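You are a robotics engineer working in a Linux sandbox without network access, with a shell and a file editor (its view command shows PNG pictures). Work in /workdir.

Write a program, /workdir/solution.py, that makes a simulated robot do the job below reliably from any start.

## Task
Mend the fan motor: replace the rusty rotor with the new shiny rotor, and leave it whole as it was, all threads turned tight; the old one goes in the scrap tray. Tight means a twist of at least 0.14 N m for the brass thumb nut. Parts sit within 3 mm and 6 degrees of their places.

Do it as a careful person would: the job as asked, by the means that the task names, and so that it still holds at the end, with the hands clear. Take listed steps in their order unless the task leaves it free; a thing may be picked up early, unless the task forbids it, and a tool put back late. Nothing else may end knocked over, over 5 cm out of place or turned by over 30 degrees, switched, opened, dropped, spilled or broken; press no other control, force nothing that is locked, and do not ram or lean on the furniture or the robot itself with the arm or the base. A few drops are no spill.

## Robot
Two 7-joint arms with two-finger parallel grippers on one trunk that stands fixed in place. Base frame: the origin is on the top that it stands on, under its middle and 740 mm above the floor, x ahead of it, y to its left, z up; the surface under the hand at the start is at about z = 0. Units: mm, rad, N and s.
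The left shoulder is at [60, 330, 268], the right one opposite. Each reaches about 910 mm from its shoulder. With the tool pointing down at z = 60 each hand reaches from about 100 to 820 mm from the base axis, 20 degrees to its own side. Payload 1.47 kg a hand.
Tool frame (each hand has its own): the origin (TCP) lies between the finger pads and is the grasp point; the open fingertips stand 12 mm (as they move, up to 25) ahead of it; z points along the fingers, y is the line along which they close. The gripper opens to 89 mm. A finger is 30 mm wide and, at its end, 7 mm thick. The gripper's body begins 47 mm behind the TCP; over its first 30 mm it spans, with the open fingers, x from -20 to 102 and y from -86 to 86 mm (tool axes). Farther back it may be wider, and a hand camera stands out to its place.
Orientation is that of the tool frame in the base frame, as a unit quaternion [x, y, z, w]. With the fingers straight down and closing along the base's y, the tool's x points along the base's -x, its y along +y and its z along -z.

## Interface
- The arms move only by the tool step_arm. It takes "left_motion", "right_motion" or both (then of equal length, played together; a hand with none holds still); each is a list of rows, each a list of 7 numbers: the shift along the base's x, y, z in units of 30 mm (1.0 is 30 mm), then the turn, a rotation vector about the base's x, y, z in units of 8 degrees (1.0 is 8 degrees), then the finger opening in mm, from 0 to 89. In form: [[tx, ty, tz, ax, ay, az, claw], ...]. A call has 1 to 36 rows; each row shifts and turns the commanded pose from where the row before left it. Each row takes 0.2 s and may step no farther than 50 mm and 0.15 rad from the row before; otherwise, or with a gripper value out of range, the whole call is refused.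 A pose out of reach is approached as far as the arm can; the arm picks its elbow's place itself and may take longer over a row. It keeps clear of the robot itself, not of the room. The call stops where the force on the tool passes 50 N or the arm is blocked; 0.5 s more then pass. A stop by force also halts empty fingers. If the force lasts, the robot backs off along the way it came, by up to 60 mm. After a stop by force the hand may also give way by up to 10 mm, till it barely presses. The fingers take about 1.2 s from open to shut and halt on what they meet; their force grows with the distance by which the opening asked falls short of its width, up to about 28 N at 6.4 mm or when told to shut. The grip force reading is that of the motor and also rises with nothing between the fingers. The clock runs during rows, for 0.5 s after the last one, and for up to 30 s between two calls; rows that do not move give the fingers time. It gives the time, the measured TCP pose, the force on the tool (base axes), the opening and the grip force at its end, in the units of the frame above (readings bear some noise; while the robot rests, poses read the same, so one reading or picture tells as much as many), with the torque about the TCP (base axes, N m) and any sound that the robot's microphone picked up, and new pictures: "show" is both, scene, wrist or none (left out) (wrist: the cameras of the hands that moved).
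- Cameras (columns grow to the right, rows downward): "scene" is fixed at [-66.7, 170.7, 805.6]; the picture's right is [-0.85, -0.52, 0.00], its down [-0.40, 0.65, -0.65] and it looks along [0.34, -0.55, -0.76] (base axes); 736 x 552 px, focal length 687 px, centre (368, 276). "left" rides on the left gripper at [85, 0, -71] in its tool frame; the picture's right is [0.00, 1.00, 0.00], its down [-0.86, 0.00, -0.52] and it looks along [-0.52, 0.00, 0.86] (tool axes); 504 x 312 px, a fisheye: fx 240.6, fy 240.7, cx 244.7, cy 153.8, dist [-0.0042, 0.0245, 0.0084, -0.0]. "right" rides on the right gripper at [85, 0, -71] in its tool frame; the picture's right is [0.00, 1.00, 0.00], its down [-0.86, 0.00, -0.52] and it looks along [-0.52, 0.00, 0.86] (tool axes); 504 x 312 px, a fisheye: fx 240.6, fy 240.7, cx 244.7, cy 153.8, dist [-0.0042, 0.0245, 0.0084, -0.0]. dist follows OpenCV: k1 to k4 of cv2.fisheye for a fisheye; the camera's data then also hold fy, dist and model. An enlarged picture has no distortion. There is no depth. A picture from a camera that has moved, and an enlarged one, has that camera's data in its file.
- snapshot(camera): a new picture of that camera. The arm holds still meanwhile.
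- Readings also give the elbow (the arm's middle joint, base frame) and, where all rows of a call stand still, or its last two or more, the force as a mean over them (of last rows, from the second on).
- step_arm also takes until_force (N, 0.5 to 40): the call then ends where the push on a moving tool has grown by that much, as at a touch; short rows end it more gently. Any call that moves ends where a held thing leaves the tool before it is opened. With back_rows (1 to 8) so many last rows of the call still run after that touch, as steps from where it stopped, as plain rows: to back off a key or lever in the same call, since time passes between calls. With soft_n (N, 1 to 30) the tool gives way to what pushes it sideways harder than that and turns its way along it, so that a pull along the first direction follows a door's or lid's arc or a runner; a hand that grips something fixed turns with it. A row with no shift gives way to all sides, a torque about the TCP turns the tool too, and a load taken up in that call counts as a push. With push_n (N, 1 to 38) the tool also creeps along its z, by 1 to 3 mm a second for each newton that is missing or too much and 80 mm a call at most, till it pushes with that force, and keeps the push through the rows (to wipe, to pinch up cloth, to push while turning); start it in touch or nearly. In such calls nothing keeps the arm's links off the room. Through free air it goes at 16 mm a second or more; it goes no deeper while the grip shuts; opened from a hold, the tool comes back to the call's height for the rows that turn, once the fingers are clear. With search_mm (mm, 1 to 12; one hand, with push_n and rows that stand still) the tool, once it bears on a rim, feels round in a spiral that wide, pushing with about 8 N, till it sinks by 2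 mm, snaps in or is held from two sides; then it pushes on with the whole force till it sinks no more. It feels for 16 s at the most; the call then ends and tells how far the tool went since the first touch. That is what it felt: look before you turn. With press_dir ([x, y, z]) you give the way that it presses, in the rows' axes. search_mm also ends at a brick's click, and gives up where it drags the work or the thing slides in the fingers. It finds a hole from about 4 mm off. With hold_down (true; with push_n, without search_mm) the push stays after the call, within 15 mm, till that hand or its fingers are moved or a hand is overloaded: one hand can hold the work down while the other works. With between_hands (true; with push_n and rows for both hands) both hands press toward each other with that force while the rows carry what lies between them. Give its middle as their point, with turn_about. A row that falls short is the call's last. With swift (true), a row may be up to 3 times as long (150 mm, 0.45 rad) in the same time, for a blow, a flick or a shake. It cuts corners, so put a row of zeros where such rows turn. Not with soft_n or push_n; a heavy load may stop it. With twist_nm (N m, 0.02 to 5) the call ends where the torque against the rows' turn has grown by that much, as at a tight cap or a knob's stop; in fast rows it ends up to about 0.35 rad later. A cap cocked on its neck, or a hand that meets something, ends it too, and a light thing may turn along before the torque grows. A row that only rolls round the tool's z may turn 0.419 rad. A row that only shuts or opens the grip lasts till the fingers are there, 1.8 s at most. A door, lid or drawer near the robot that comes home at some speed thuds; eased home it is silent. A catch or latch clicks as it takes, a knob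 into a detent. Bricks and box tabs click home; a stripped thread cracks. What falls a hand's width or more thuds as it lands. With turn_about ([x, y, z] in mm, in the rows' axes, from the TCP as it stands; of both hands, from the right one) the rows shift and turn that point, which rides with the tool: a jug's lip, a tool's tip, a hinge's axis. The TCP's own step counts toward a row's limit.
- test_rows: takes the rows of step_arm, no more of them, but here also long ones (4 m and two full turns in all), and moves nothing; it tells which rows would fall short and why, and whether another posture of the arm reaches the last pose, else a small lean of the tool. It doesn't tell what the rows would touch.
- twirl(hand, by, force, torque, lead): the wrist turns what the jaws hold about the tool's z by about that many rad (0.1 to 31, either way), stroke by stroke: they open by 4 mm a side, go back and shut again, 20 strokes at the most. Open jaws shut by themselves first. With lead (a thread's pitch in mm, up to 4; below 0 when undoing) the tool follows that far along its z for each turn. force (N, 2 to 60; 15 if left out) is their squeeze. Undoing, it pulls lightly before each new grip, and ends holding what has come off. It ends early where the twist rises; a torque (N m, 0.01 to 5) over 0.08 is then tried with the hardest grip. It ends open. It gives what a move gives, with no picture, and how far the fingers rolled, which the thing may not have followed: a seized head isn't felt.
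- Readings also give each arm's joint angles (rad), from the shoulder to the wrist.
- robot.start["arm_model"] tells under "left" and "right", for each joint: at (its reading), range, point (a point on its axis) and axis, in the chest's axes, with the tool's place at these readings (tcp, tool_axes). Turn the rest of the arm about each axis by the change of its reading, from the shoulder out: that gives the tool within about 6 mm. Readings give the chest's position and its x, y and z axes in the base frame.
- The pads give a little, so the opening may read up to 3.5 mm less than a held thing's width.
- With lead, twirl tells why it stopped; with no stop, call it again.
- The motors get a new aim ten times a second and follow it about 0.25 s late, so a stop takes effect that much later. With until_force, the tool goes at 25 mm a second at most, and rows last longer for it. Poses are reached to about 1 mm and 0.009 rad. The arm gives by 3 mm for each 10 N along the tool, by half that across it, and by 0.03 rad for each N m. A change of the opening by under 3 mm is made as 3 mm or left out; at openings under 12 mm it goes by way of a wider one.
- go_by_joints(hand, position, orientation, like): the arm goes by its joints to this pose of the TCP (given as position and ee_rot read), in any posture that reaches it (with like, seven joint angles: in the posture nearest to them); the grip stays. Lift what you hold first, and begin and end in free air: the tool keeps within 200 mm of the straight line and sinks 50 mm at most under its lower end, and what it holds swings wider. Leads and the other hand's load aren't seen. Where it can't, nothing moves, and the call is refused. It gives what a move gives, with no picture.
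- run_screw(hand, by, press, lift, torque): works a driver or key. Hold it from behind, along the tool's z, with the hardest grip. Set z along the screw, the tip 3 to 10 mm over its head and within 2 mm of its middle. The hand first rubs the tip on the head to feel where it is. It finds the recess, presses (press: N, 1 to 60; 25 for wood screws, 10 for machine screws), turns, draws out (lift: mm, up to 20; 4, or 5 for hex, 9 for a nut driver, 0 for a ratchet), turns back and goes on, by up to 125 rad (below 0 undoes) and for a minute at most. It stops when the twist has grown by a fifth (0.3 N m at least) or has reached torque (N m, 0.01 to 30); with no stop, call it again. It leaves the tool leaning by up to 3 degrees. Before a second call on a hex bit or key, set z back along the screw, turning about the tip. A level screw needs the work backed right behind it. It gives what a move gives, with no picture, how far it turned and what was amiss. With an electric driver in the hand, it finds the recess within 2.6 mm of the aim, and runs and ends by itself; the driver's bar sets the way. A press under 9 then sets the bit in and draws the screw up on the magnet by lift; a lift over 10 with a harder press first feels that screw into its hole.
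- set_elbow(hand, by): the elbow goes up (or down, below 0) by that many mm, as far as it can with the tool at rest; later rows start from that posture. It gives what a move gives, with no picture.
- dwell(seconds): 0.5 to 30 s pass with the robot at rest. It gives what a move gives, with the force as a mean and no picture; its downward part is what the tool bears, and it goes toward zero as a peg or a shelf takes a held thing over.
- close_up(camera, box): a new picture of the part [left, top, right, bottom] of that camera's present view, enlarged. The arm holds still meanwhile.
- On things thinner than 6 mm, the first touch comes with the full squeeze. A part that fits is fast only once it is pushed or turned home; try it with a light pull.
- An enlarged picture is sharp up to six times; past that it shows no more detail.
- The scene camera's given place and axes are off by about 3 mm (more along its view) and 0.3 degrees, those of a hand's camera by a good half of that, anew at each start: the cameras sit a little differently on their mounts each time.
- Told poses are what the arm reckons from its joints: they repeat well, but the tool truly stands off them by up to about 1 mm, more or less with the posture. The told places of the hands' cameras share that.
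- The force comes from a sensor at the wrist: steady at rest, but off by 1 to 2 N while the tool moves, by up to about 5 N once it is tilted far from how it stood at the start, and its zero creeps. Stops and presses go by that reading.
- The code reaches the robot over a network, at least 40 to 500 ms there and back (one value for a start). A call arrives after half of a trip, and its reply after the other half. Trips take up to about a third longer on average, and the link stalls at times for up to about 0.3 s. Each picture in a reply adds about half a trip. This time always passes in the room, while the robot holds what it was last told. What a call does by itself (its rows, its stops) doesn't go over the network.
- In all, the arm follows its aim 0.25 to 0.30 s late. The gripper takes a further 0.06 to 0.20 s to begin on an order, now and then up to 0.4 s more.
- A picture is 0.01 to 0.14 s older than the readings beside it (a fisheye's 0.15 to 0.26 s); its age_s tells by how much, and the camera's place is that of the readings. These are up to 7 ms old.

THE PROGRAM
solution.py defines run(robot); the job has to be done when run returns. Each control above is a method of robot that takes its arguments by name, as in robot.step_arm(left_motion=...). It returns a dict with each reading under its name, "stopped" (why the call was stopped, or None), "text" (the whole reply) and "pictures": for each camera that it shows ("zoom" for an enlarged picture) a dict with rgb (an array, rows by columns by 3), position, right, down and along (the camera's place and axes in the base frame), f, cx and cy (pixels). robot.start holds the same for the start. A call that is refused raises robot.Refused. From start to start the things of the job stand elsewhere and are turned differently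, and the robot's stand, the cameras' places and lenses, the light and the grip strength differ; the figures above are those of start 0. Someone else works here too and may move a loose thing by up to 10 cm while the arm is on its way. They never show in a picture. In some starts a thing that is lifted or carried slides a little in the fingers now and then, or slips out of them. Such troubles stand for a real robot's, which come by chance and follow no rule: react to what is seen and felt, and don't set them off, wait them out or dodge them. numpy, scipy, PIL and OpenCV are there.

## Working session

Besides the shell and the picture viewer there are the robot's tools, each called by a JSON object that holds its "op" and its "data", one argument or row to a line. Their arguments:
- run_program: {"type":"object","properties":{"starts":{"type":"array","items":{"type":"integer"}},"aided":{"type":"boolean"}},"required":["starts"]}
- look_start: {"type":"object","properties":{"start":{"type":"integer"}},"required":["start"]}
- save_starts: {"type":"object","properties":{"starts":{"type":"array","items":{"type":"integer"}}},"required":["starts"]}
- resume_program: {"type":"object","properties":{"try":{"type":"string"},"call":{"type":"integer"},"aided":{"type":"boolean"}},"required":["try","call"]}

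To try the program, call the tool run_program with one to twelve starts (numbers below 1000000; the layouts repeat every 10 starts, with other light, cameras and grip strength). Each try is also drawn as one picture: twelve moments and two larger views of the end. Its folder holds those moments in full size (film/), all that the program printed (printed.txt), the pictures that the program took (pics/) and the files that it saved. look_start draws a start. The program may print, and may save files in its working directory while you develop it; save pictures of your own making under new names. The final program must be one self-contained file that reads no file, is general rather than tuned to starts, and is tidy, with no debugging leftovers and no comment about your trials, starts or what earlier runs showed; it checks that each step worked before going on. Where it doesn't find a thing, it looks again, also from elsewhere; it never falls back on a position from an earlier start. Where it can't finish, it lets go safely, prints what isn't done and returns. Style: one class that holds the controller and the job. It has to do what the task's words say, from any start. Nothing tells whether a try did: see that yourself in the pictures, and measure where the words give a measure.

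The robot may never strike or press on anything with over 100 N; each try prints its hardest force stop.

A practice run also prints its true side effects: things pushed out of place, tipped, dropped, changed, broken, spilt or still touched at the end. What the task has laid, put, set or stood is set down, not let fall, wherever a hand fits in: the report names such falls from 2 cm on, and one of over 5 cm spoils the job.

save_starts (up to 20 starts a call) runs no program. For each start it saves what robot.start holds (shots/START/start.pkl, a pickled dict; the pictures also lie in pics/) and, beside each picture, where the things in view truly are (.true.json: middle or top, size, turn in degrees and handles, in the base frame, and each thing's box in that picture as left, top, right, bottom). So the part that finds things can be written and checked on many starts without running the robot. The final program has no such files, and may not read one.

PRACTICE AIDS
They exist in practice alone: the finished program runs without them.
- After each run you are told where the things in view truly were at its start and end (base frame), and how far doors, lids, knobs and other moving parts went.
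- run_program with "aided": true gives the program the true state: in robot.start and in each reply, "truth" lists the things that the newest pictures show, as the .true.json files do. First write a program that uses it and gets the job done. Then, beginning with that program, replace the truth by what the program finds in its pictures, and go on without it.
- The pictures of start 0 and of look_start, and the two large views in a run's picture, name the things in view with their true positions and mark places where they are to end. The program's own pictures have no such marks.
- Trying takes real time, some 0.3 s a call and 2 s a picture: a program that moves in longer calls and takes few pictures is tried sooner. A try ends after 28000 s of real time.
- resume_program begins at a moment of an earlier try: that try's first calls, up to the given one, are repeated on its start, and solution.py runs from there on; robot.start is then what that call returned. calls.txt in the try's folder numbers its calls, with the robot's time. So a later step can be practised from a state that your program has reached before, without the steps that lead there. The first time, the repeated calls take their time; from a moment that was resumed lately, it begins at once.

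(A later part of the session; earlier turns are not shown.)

```bash
cd /workdir && cat lib0.py && ls runs
```

```text
import numpy as np, pickle
from scipy.spatial.transform import Rotation as Rot
np.set_printoptions(precision=2,suppress=True,linewidth=200)
R0=np.diag([-1.,1,-1])
def down(yaw): return Rot.from_euler('z',yaw,degrees=True).as_matrix()@R0
class X:
    def __init__(s,robot):
        s.robot=robot; s.r=robot.start; s.claw={h:round(s.r[h+'_opening']) for h in('left','right')}
    def pose(s,h): return np.array(s.r[h+'_position'],float),Rot.from_quat(s.r[h+'_ee_rot']).as_matrix()
    def log(s,h,tag=''):
        r=s.r;p,R=s.pose(h)
        print(tag,'t',r['t'],p,'yaw%.1f'%np.degrees(np.arctan2(-R[1,0],-R[0,0])),'tilt',np.degrees(R[:2,2]),'F',r[h+'_contact_force'],'T',r[h+'_ft_torque'],'op',r[h+'_opening'],r[h+'_grip_force'],'q',np.array(r[h+'_joint angles']),r['stopped'] or '')
    def move(s,h,t=None,R=None,claw=None,step=40,rot=0.13,hold=0,rv=None,**kw):
        p,Rc=s.pose(h)
        t=p if t is None else np.array(t,float); R=Rc if R is None else R
        if claw is not None: s.claw[h]=claw
        rv=Rot.from_matrix(R@Rc.T).as_rotvec() if rv is None else np.array(rv,float)
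        n=int(max(1,np.ceil(np.linalg.norm(t-p)/step),np.ceil(np.linalg.norm(rv)/rot)))
        rows=[[float(v) for v in list((t-p)/30/n)+list(np.degrees(rv)/8/n)+[s.claw[h]]]]*n+[[0,0,0,0,0,0,s.claw[h]]]*hold
        for i in range(0,len(rows),36):
            s.r=s.robot.step_arm(**{h+'_motion':rows[i:i+36]},**kw)
            if s.r['stopped']: break
        return s.r
    def gbj(s,h,t,R,like=None):
        kw={} if like is None else {'like':list(map(float,like))}
        s.r=s.robot.go_by_joints(hand=h,position=list(map(float,t)),orientation=list(map(float,Rot.from_matrix(R).as_quat())),**kw)
        return s.r
    def snap(s,c): return s.robot.snapshot(camera=c)['pictures'][c]
    def zoom(s,c,box): return s.robot.close_up(camera=c,box=[int(b) for b in box])['pictures']['zoom']
    def truth(s,name): return [t for t in s.robot.start['truth'] if t['name']==name and 'centre' in t]
def project(c,P):
    d=np.asarray(P,float)-c['position']; x,y,z=d@c['right'],d@c['down'],d@c['along']
    if c.get('model')=='fisheye':
        r=np.hypot(x,y); th=np.arctan2(r,z); k=c['dist']; td=th*(1+k[0]*th**2+k[1]*th**4+k[2]*th**6+k[3]*th**8)
        return np.stack([c['cx']+c['f']*td*x/r,c['cy']+c['fy']*td*y/r],-1)
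    return np.stack([c['cx']+c['f']*x/z,c['cy']+c['f']*y/z],-1)
def boxat(c,P,w):
    u,v=project(c,P); H,W=c['rgb'].shape[:2]; h=w*H/W
    u=np.clip(u,w/2,W-w/2); v=np.clip(v,h/2,H-h/2)
    return [u-w/2,v-h/2,u+w/2,v+h/2]
from scipy.optimize import least_squares
def fk(m,q,chest):
    R=np.eye(3);t=np.zeros(3)
    for a,p,q0,qi in zip(m['axis'],m['point'],m['at'],q):
        a=np.array(a);p=np.array(p)
        Ri=Rot.from_rotvec(a/np.linalg.norm(a)*(qi-q0)).as_matrix()
        t=t+R@(p-Ri@p);R=R@Ri
    return R@m['tcp']+t+chest, R@np.array(m['tool_axes']).T
def planar(start,h,P,R):
    m=start['arm_model'][h];ch=np.array(start['chest position']);b=np.array(m['point'][0])
    sg=m['axis'][0][2]
    az=np.arctan2(P[1]-b[1],P[0]-b[0]); yaw=np.arctan2(-R[1,0],-R[0,0])
    q7=(az+np.pi-yaw+np.pi)%(2*np.pi)-np.pi
    q0=np.array([sg*az,-.3,0,2.2,0,1.3,sg*q7])
    def res(q):
        p,Rq=fk(m,q,ch)
        return np.r_[(p-P)/100,Rot.from_matrix(Rq@R.T).as_rotvec(),.01*q[2]]
    lo,hi=np.array(m['range']).T
    r=least_squares(res,np.clip(q0,lo+.03,hi-.03),bounds=(lo+.02,hi-.02))
    return r.x,np.abs(r.fun[:6]).max()
def outward(h,P): 
    return np.degrees(np.arctan2(P[1]-(330 if h=='left' else -330),P[0]-60))+180
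def goto(x,h,P,R):
    q,e=planar(x.robot.start,h,np.array(P,float),R); print('like',q,e)
    x.gbj(h,P,R,q); x.log(h,'gbj')
def settle(x,h,P,R,n=2):
    for i in range(n): x.move(h,P,R,hold=1)
def brief(r): return [l for l in r['text'].split('\n') if not l.startswith(('left_','right_','chest','t:'))]
def tr(r,name): return [(t['centre'],t['yaw'],t['tilt'],t['foot_top_z'],t['size']) for t in r.get('truth',[]) if name in t['name'] and 'centre' in t]
def rows(x,h,rs,**kw):
    x.r=x.robot.step_arm(**{h+'_motion':[[float(v) for v in r] for r in rs]},**kw); x.claw[h]=rs[-1][6]; return x.r
def roll(x,h,deg,claw,step=23.5):
    n=int(np.ceil(abs(deg)/step)); ax=-x.pose(h)[1][:,2]; ax=np.array([0,0,1.])
    return [[0,0,0,*(ax*deg/n/8),claw]]*n
def dz(mm,claw): return [[0,0,mm/30,0,0,0,claw]]
def look(x,h,P,w,name=None):
    c=x.robot.start['pictures'].get(h) if False else None
    p,R=x.pose(h); c=dict(position=p+R@[85,0,-71],right=R@[0,1,0],down=R@[-.856,0,-.517],along=R@[-.517,0,.856],f=240.6,fy=240.6,cx=244.7,cy=153.8,dist=[-.0042,.0245,.0084,0],model='fisheye',rgb=np.zeros((312,504,3)))
    r=x.robot.close_up(camera=h,box=[int(b) for b in boxat(c,P,w)])
    if name: print(name,tr(r,name))
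    return r
002_start9
003_start7
004_start9
005_start1
006_start1
007_start1
008_start1
009_start3
009_start7
010_start7
011_start13
011_start19
011_start20
011_start21
011_start22
011_start23
011_start24
011_start25
011_start26
011_start27
011_start28
011_start9
```

```bash
cd /workdir && ls runs/011_start20 runs/011_start20/pics runs/011_start20/film; cat runs/011_start20/calls.txt | cut -c1-200; cat mont.py; cat ortho.py
```

```text
runs/011_start20:
calls.txt
film
film.png
pics
printed.txt
solution.py

runs/011_start20/film:
00_0s.png
01_0s.png
02_6s.png
03_6s.png
04_6s.png
05_12s.png
06_12s.png
07_19s.png
08_19s.png
09_19s.png
10_20s.png
11_20s.png

runs/011_start20/pics:
000_left.json
000_left.png
000_right.json
000_right.png
000_scene.json
000_scene.png
004_left.json
004_left.png
005_right.json
005_right.png
008_zoom.json
008_zoom.png
011_zoom.json
011_zoom.png
013_zoom.json
013_zoom.png
016_zoom.json
016_zoom.png
017_zoom.json
017_zoom.png
1 3.3 s go_by_joints
2 6.2 s go_by_joints
3 6.2 s snapshot
4 6.3 s snapshot
5 8.0 s go_by_joints
6 9.8 s go_by_joints
7 9.8 s close_up
8 12.4 s go_by_joints
9 12.4 s close_up
10 16.8 s go_by_joints
11 16.8 s close_up
12 19.4 s go_by_joints
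13 19.5 s close_up
14 19.6 s close_up
import sys
from PIL import Image
out=sys.argv[1]; cols=int(sys.argv[2]); sc=float(sys.argv[3]); fs=sys.argv[4:]
ims=[Image.open(f).convert('RGB') for f in fs]
ims=[i.resize((int(i.width*sc),int(i.height*sc)),Image.LANCZOS) if sc!=1 else i for i in ims]
w=max(i.width for i in ims);h=max(i.height for i in ims)
W=Image.new('RGB',(w*cols,h*((len(ims)+cols-1)//cols)))
for k,i in enumerate(ims): W.paste(i,(w*(k%cols),h*(k//cols)))
W.save(out)
import pickle, numpy as np, cv2, sys
from PIL import Image
from lib0 import project
def ortho(c,x0,x1,y0,y1,z,res):
    xs=np.arange(x1,x0,-res); ys=np.arange(y1,y0,-res)
    P=np.stack(np.broadcast_arrays(xs[:,None],ys[None,:],z),-1).astype(float)
    uv=project(c,P).astype(np.float32)
    im=cv2.remap(c['rgb'],uv[...,0]-.5,uv[...,1]-.5,cv2.INTER_LINEAR)
    return im
if __name__=='__main__':
    ims=[]
    for s in range(10):
        d=pickle.load(open(f'shots/{s}/start.pkl','rb'))
        im=ortho(d['pictures']['right'],-100,800,-1100,-200,0,3).copy()
        for y in range(-1100,-200,100):
            u=int((-200-y)/3); cv2.line(im,(u,0),(u,10),(255,0,0)); cv2.putText(im,str(-y//100),(u-8,22),0,.35,(255,255,0))
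        for x in range(0,800,100):
            v=int((800-x)/3); cv2.line(im,(0,v),(10,v),(255,0,0)); cv2.putText(im,str(x//100),(12,v+4),0,.35,(255,255,0))
        cv2.putText(im,str(s),(270,290),0,.7,(0,255,0),2)
        ims.append(im)
        print(s,d['right_position'],d['right_joint angles'],d['right_elbow'],'|',d['left_position'],d['left_joint angles'])
    Image.fromarray(np.vstack([np.hstack(ims[:5]),np.hstack(ims[5:])])).save('tmp/a.png')
    for s in range(10,20):
        d=pickle.load(open(f'shots/{s}/start.pkl','rb'))
        print(s,d['right_position'],d['right_joint angles'],d['right_elbow'],'|',d['left_position'],d['left_joint angles'])
```

View /workdir/runs/011_start20/film.png

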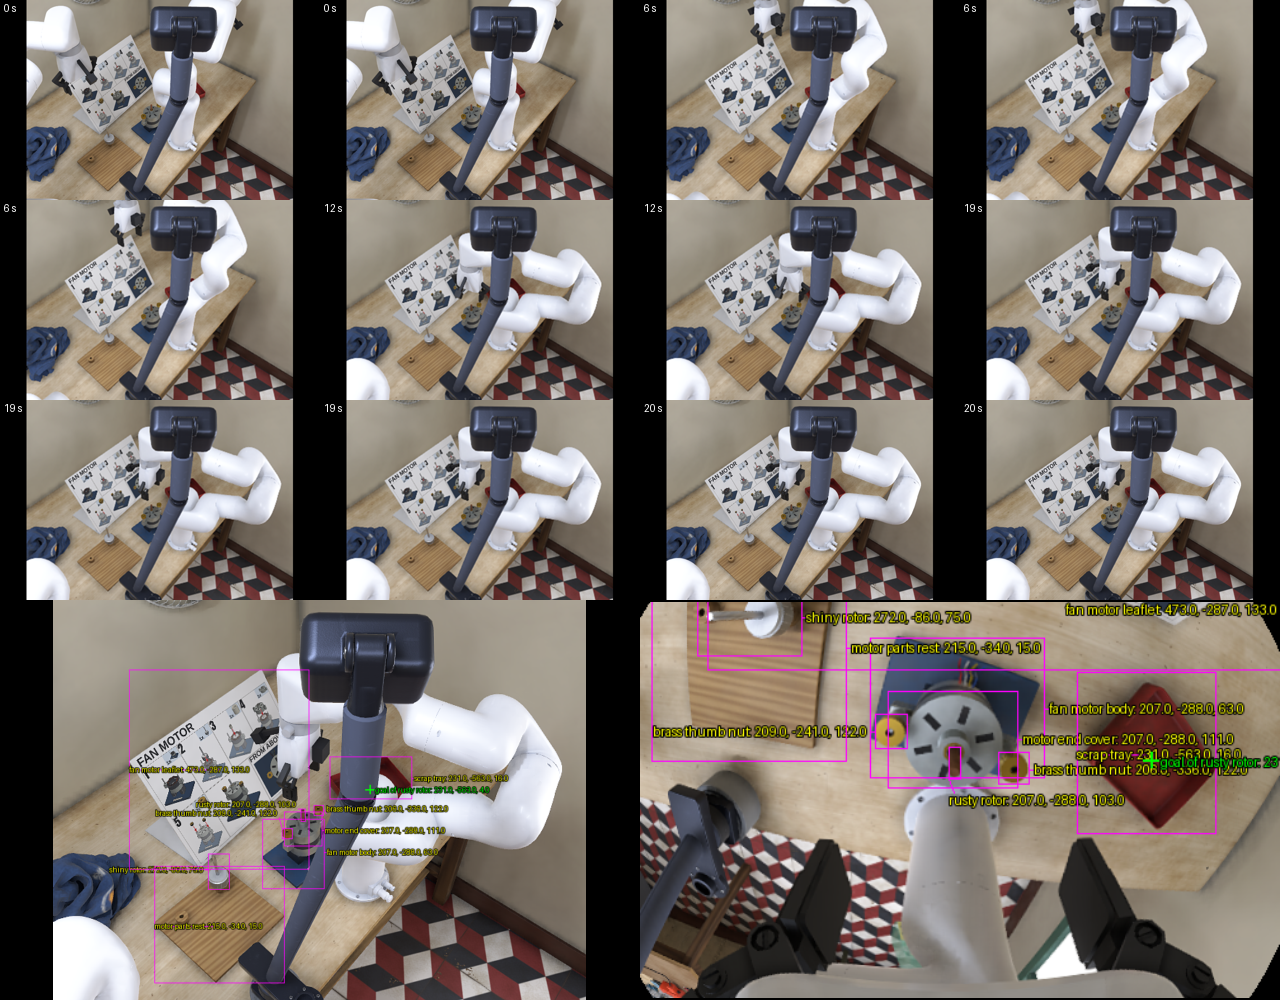

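```bash
cd /workdir && cat runs/011_start20/printed.txt | cut -c1-260 | head -30; tail -40 runs/011_start20/solution.py
```

```text
left [290, 560, 420] ['stops so far: 1, the hardest at 64 N', 'stopped (left hand): the force on the tool passed its limit at 64 N (the readings are from after the stop); the commanded pose is now the measured one'] stopped (left hand): the force on the tool p
right [ 207. -288.  235.] ['stops so far: 1, the hardest at 64 N'] None
right [ 207. -288.  235.] ['stops so far: 1, the hardest at 64 N'] None
right [ 207. -288.  235.] ['stops so far: 1, the hardest at 64 N'] None
right [ 207. -288.  260.] ['stops so far: 1, the hardest at 64 N'] None
Traceback (most recent call last):
  File "solution.py", line 108, in run
    P=T[nm];
      ~^^^^
KeyError: 'motor parts rest'
    c=x.robot.start['pictures'].get(h) if False else None
    p,R=x.pose(h); c=dict(position=p+R@[85,0,-71],right=R@[0,1,0],down=R@[-.856,0,-.517],along=R@[-.517,0,.856],f=240.6,fy=240.6,cx=244.7,cy=153.8,dist=[-.0042,.0245,.0084,0],model='fisheye',rgb=np.zeros((312,504,3)))
    r=x.robot.close_up(camera=h,box=[int(b) for b in boxat(c,P,w)])
    if name: print(name,tr(r,name))
    return r
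def run(robot):
    x=X(robot); Z=np.array([0,0,1.]); data=[]
    def keep(tag,h,r,k):
        data.append(dict(tag=tag,hand=h,pic=r['pictures'][k],truth=r.get('truth'),pose=x.pose(h),opening=x.r[h+'_opening']))
    def quiet(h,P,R):
        q,e=planar(robot.start,h,np.array(P,float),R)
        try: x.gbj(h,P,R,q)
        except robot.Refused as ex: print('REFUSED',h,np.array(P),str(ex)[:150]); return False
        b=brief(x.r)
        if b or x.r['stopped']: print(h,P,b,x.r['stopped'])
        return True
    quiet('left',[360,330,420],down(180)); quiet('right',[360,-330,420],down(180))
    T={}
    for h in ('left','right'):
        r=robot.snapshot(camera=h); keep('survey',h,r,h)
        for t in r['truth']:
            if 'centre' in t: T[t['name']]=np.array(t['centre'])*[1,1,0]
    M=T['fan motor body']; h='left' if M[1]>0 else 'right'
    if h=='right': quiet('left',[290,560,420],down(225))
    for d,z in ((0,235),(90,235),(-90,235)):
        quiet(h,M+Z*z,down(outward(h,M)+d)); keep('calib',h,look(x,h,M+Z*115,190),'zoom')
    y=outward(h,M); R=down(y)
    quiet(h,M+Z*260,R); keep('plate',h,look(x,h,M+Z*40,250),'zoom')
    quiet(h,M+Z*260-R[:,0]*40,R) if np.hypot(M[0]-60,abs(M[1])-330)>200 else None
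    keep('plate2',h,look(x,h,M+Z*40,250),'zoom')
    for nm,z,w in (('motor parts rest',260,300),('scrap tray',260,300),('shiny rotor',240,200)):
        P=T[nm]; 
        if quiet(h,P+Z*z,down(outward(h,P))):
            keep(nm,h,look(x,h,P+Z*20,w),'zoom'); keep(nm+' full',h,robot.snapshot(camera=h),h)
    P=T['shiny rotor']+Z*175; R=down(outward(h,P)); x.move(h,P,R); e=[x.pose(h)[0]-P]
    for i in range(2): rows(x,h,dz(0,89)); e.append(x.pose(h)[0]-P)
    for i in range(3): x.move(h,P,R); e.append(x.pose(h)[0]-P)
    print(np.array(e).round(1).tolist())
    keep('shiny low',h,look(x,h,T['shiny rotor']+Z*90,180),'zoom')
    pickle.dump(data,open('tour.pkl','wb'))
```

```bash
cd /workdir && fs=""; for s in 20 21 22 23 24 25 26 27 28 19; do fs="$fs runs/011_start$s/pics/004_left.png"; done; python mont.py tmp/a.png 3 1 $fs; fs=""; for s in 20 21 22 23 24 25 26 27 28 19; do fs="$fs runs/011_start$s/pics/005_right.png"; done; python mont.py tmp/b.png 3 1 $fs
```

```text
(no output)
```

View /workdir/tmp/a.png

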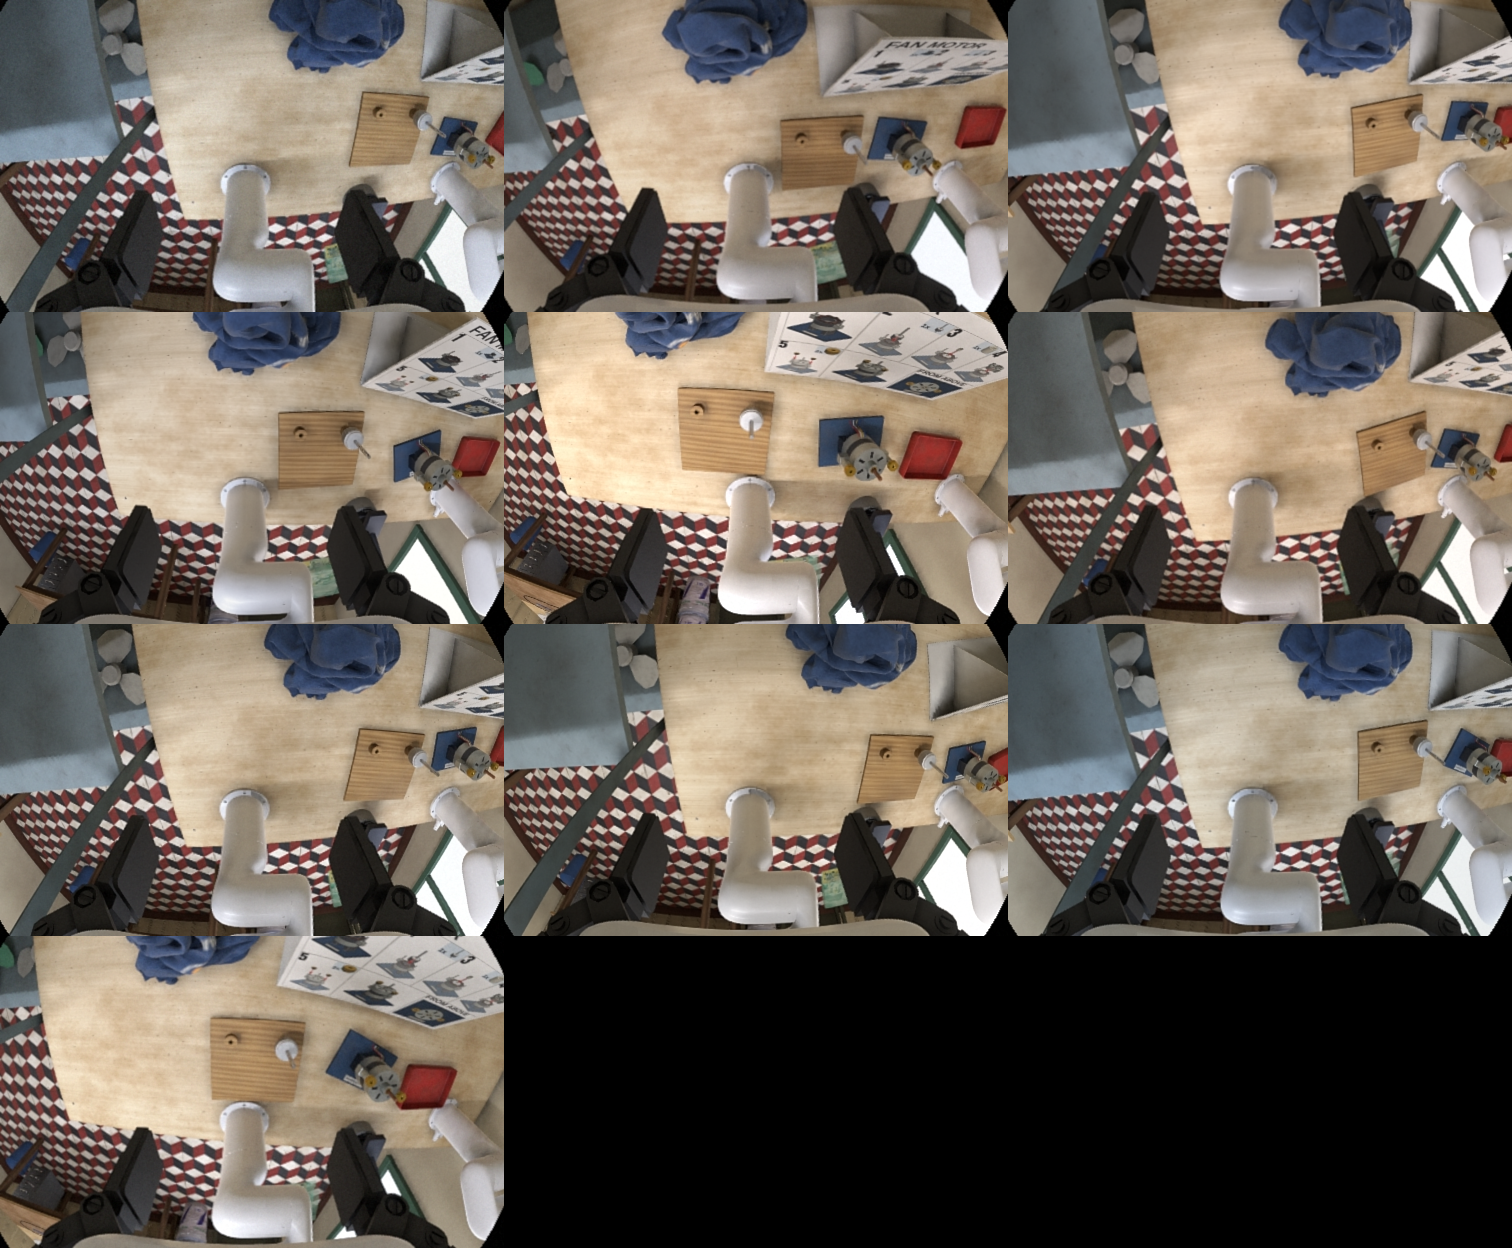

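View /workdir/tmp/b.png

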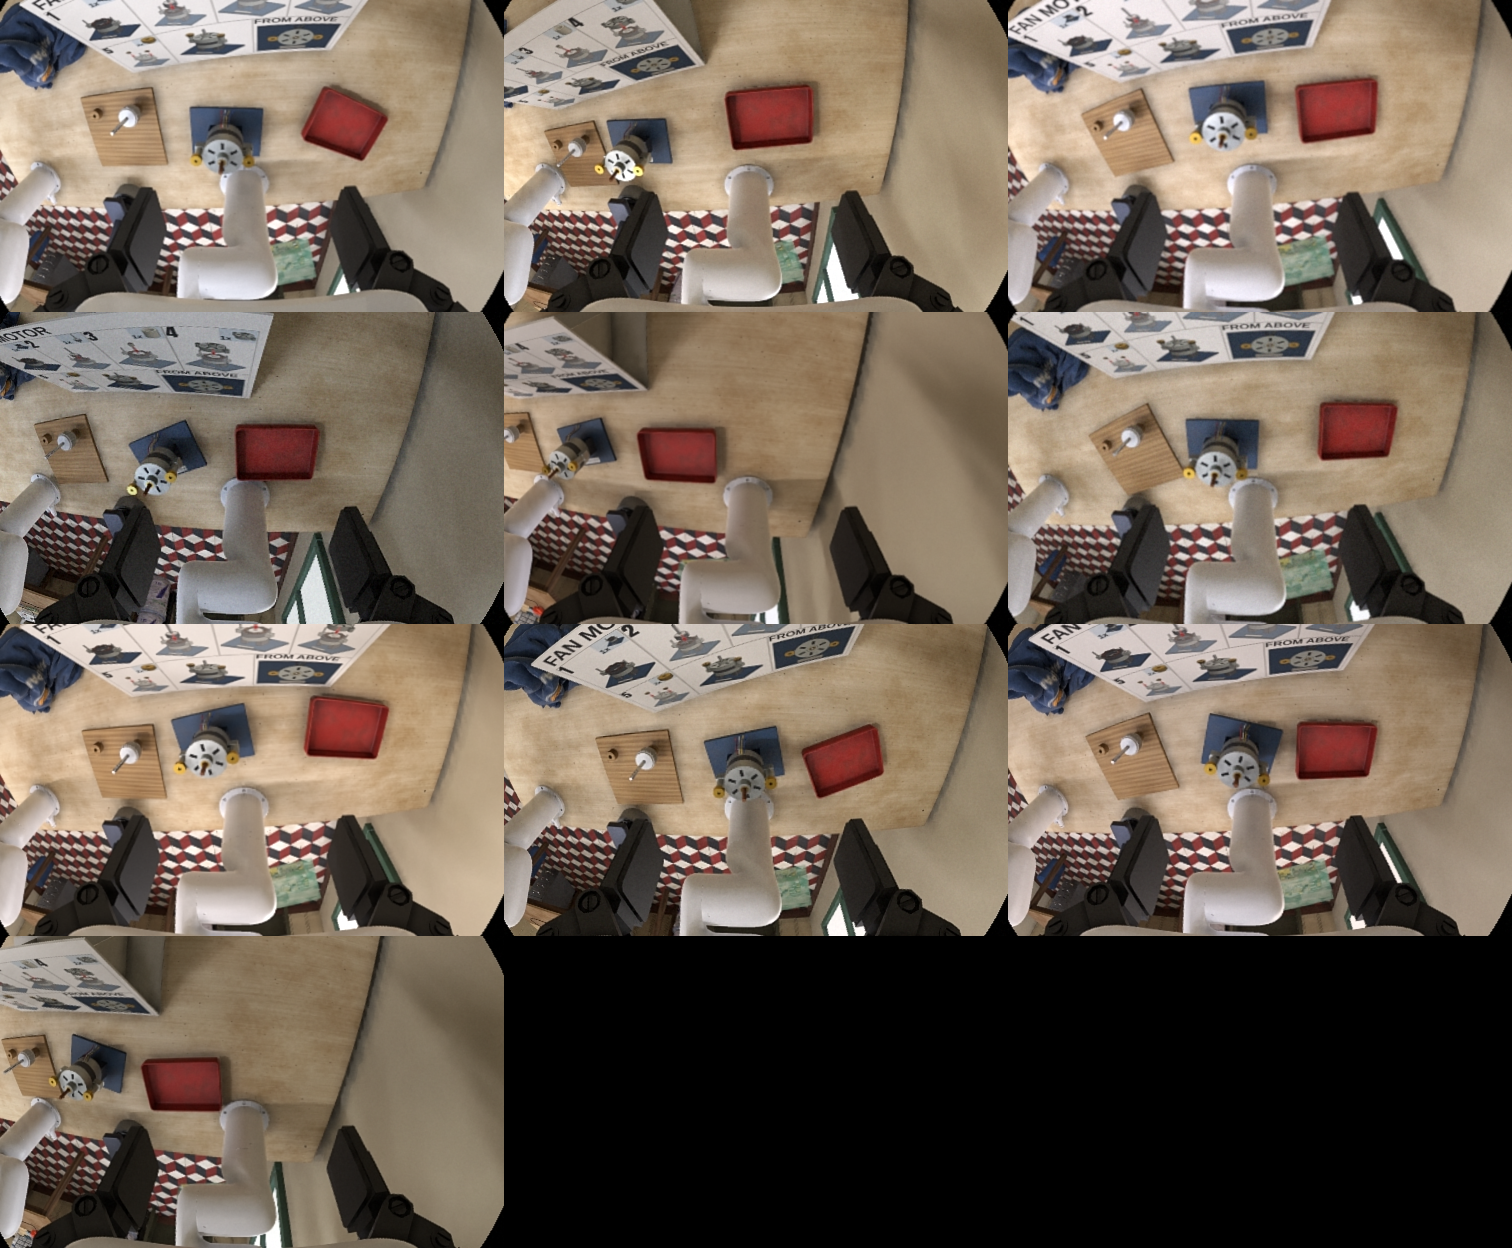

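```bash
cd /workdir; ls runs/004_start9/pics/*.png runs/008_start1/pics/*.png runs/006_start1/pics/*.png runs/007_start1/pics/*.png | xargs -n1 echo | tr '\n' ' '; python mont.py tmp/a.png 4 0.75 runs/008_start1/pics/*zoom.png
```

```text
runs/004_start9/pics/000_left.png runs/004_start9/pics/000_right.png runs/004_start9/pics/000_scene.png runs/004_start9/pics/006_zoom.png runs/004_start9/pics/007_left.png runs/004_start9/pics/009_zoom.png runs/004_start9/pics/010_left.png runs/004_start9/pics/013_zoom.png runs/004_start9/pics/014_left.png runs/004_start9/pics/016_zoom.png runs/004_start9/pics/017_left.png runs/004_start9/pics/020_zoom.png runs/004_start9/pics/023_zoom.png runs/004_start9/pics/025_left.png runs/004_start9/pics/026_zoom.png runs/004_start9/pics/027_zoom.png runs/004_start9/pics/028_zoom.png runs/004_start9/pics/029_zoom.png runs/006_start1/pics/072_right.png runs/006_start1/pics/073_zoom.png runs/006_start1/pics/076_right.png runs/006_start1/pics/077_zoom.png runs/006_start1/pics/080_right.png runs/006_start1/pics/081_zoom.png runs/007_start1/pics/086_zoom.png runs/007_start1/pics/089_zoom.png runs/007_start1/pics/125_zoom.png runs/007_start1/pics/127_zoom.png runs/008_start1/pics/129_zoom.png runs/008_start1/pics/138_zoom.png runs/008_start1/pics/142_zoom.png runs/008_start1/pics/146_zoom.png runs/008_start1/pics/154_zoom.png runs/008_start1/pics/156_zoom.png runs/008_start1/pics/158_zoom.png runs/008_start1/pics/164_zoom.png runs/008_start1/pics/167_zoom.png runs/008_start1/pics/176_zoom.png runs/008_start1/pics/178_zoom.png runs/008_start1/pics/185_zoom.png runs/008_start1/pics/186_scene.png runs/008_start1/pics/189_zoom.png runs/008_start1/pics/192_zoom.png runs/008_start1/pics/193_scene.png runs/008_start1/pics/195_zoom.png runs/008_start1/pics/197_zoom.png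 runs/008_start1/pics/200_zoom.png runs/008_start1/pics/204_zoom.png runs/008_start1/pics/207_zoom.png runs/008_start1/pics/209_zoom.png runs/008_start1/pics/212_zoom.png runs/008_start1/pics/215_zoom.png runs/008_start1/pics/218_zoom.png runs/008_start1/pics/227_zoom.png runs/008_start1/pics/231_zoom.png runs/008_start1/pics/241_zoom.png runs/008_start1/pics/245_zoom.png runs/008_start1/pics/247_zoom.png runs/008_start1/pics/255_zoom.png runs/008_start1/pics/257_zoom.png runs/008_start1/pics/261_zoom.png runs/008_start1/pics/264_zoom.png runs/008_start1/pics/278_zoom.png runs/008_start1/pics/293_zoom.png 
```

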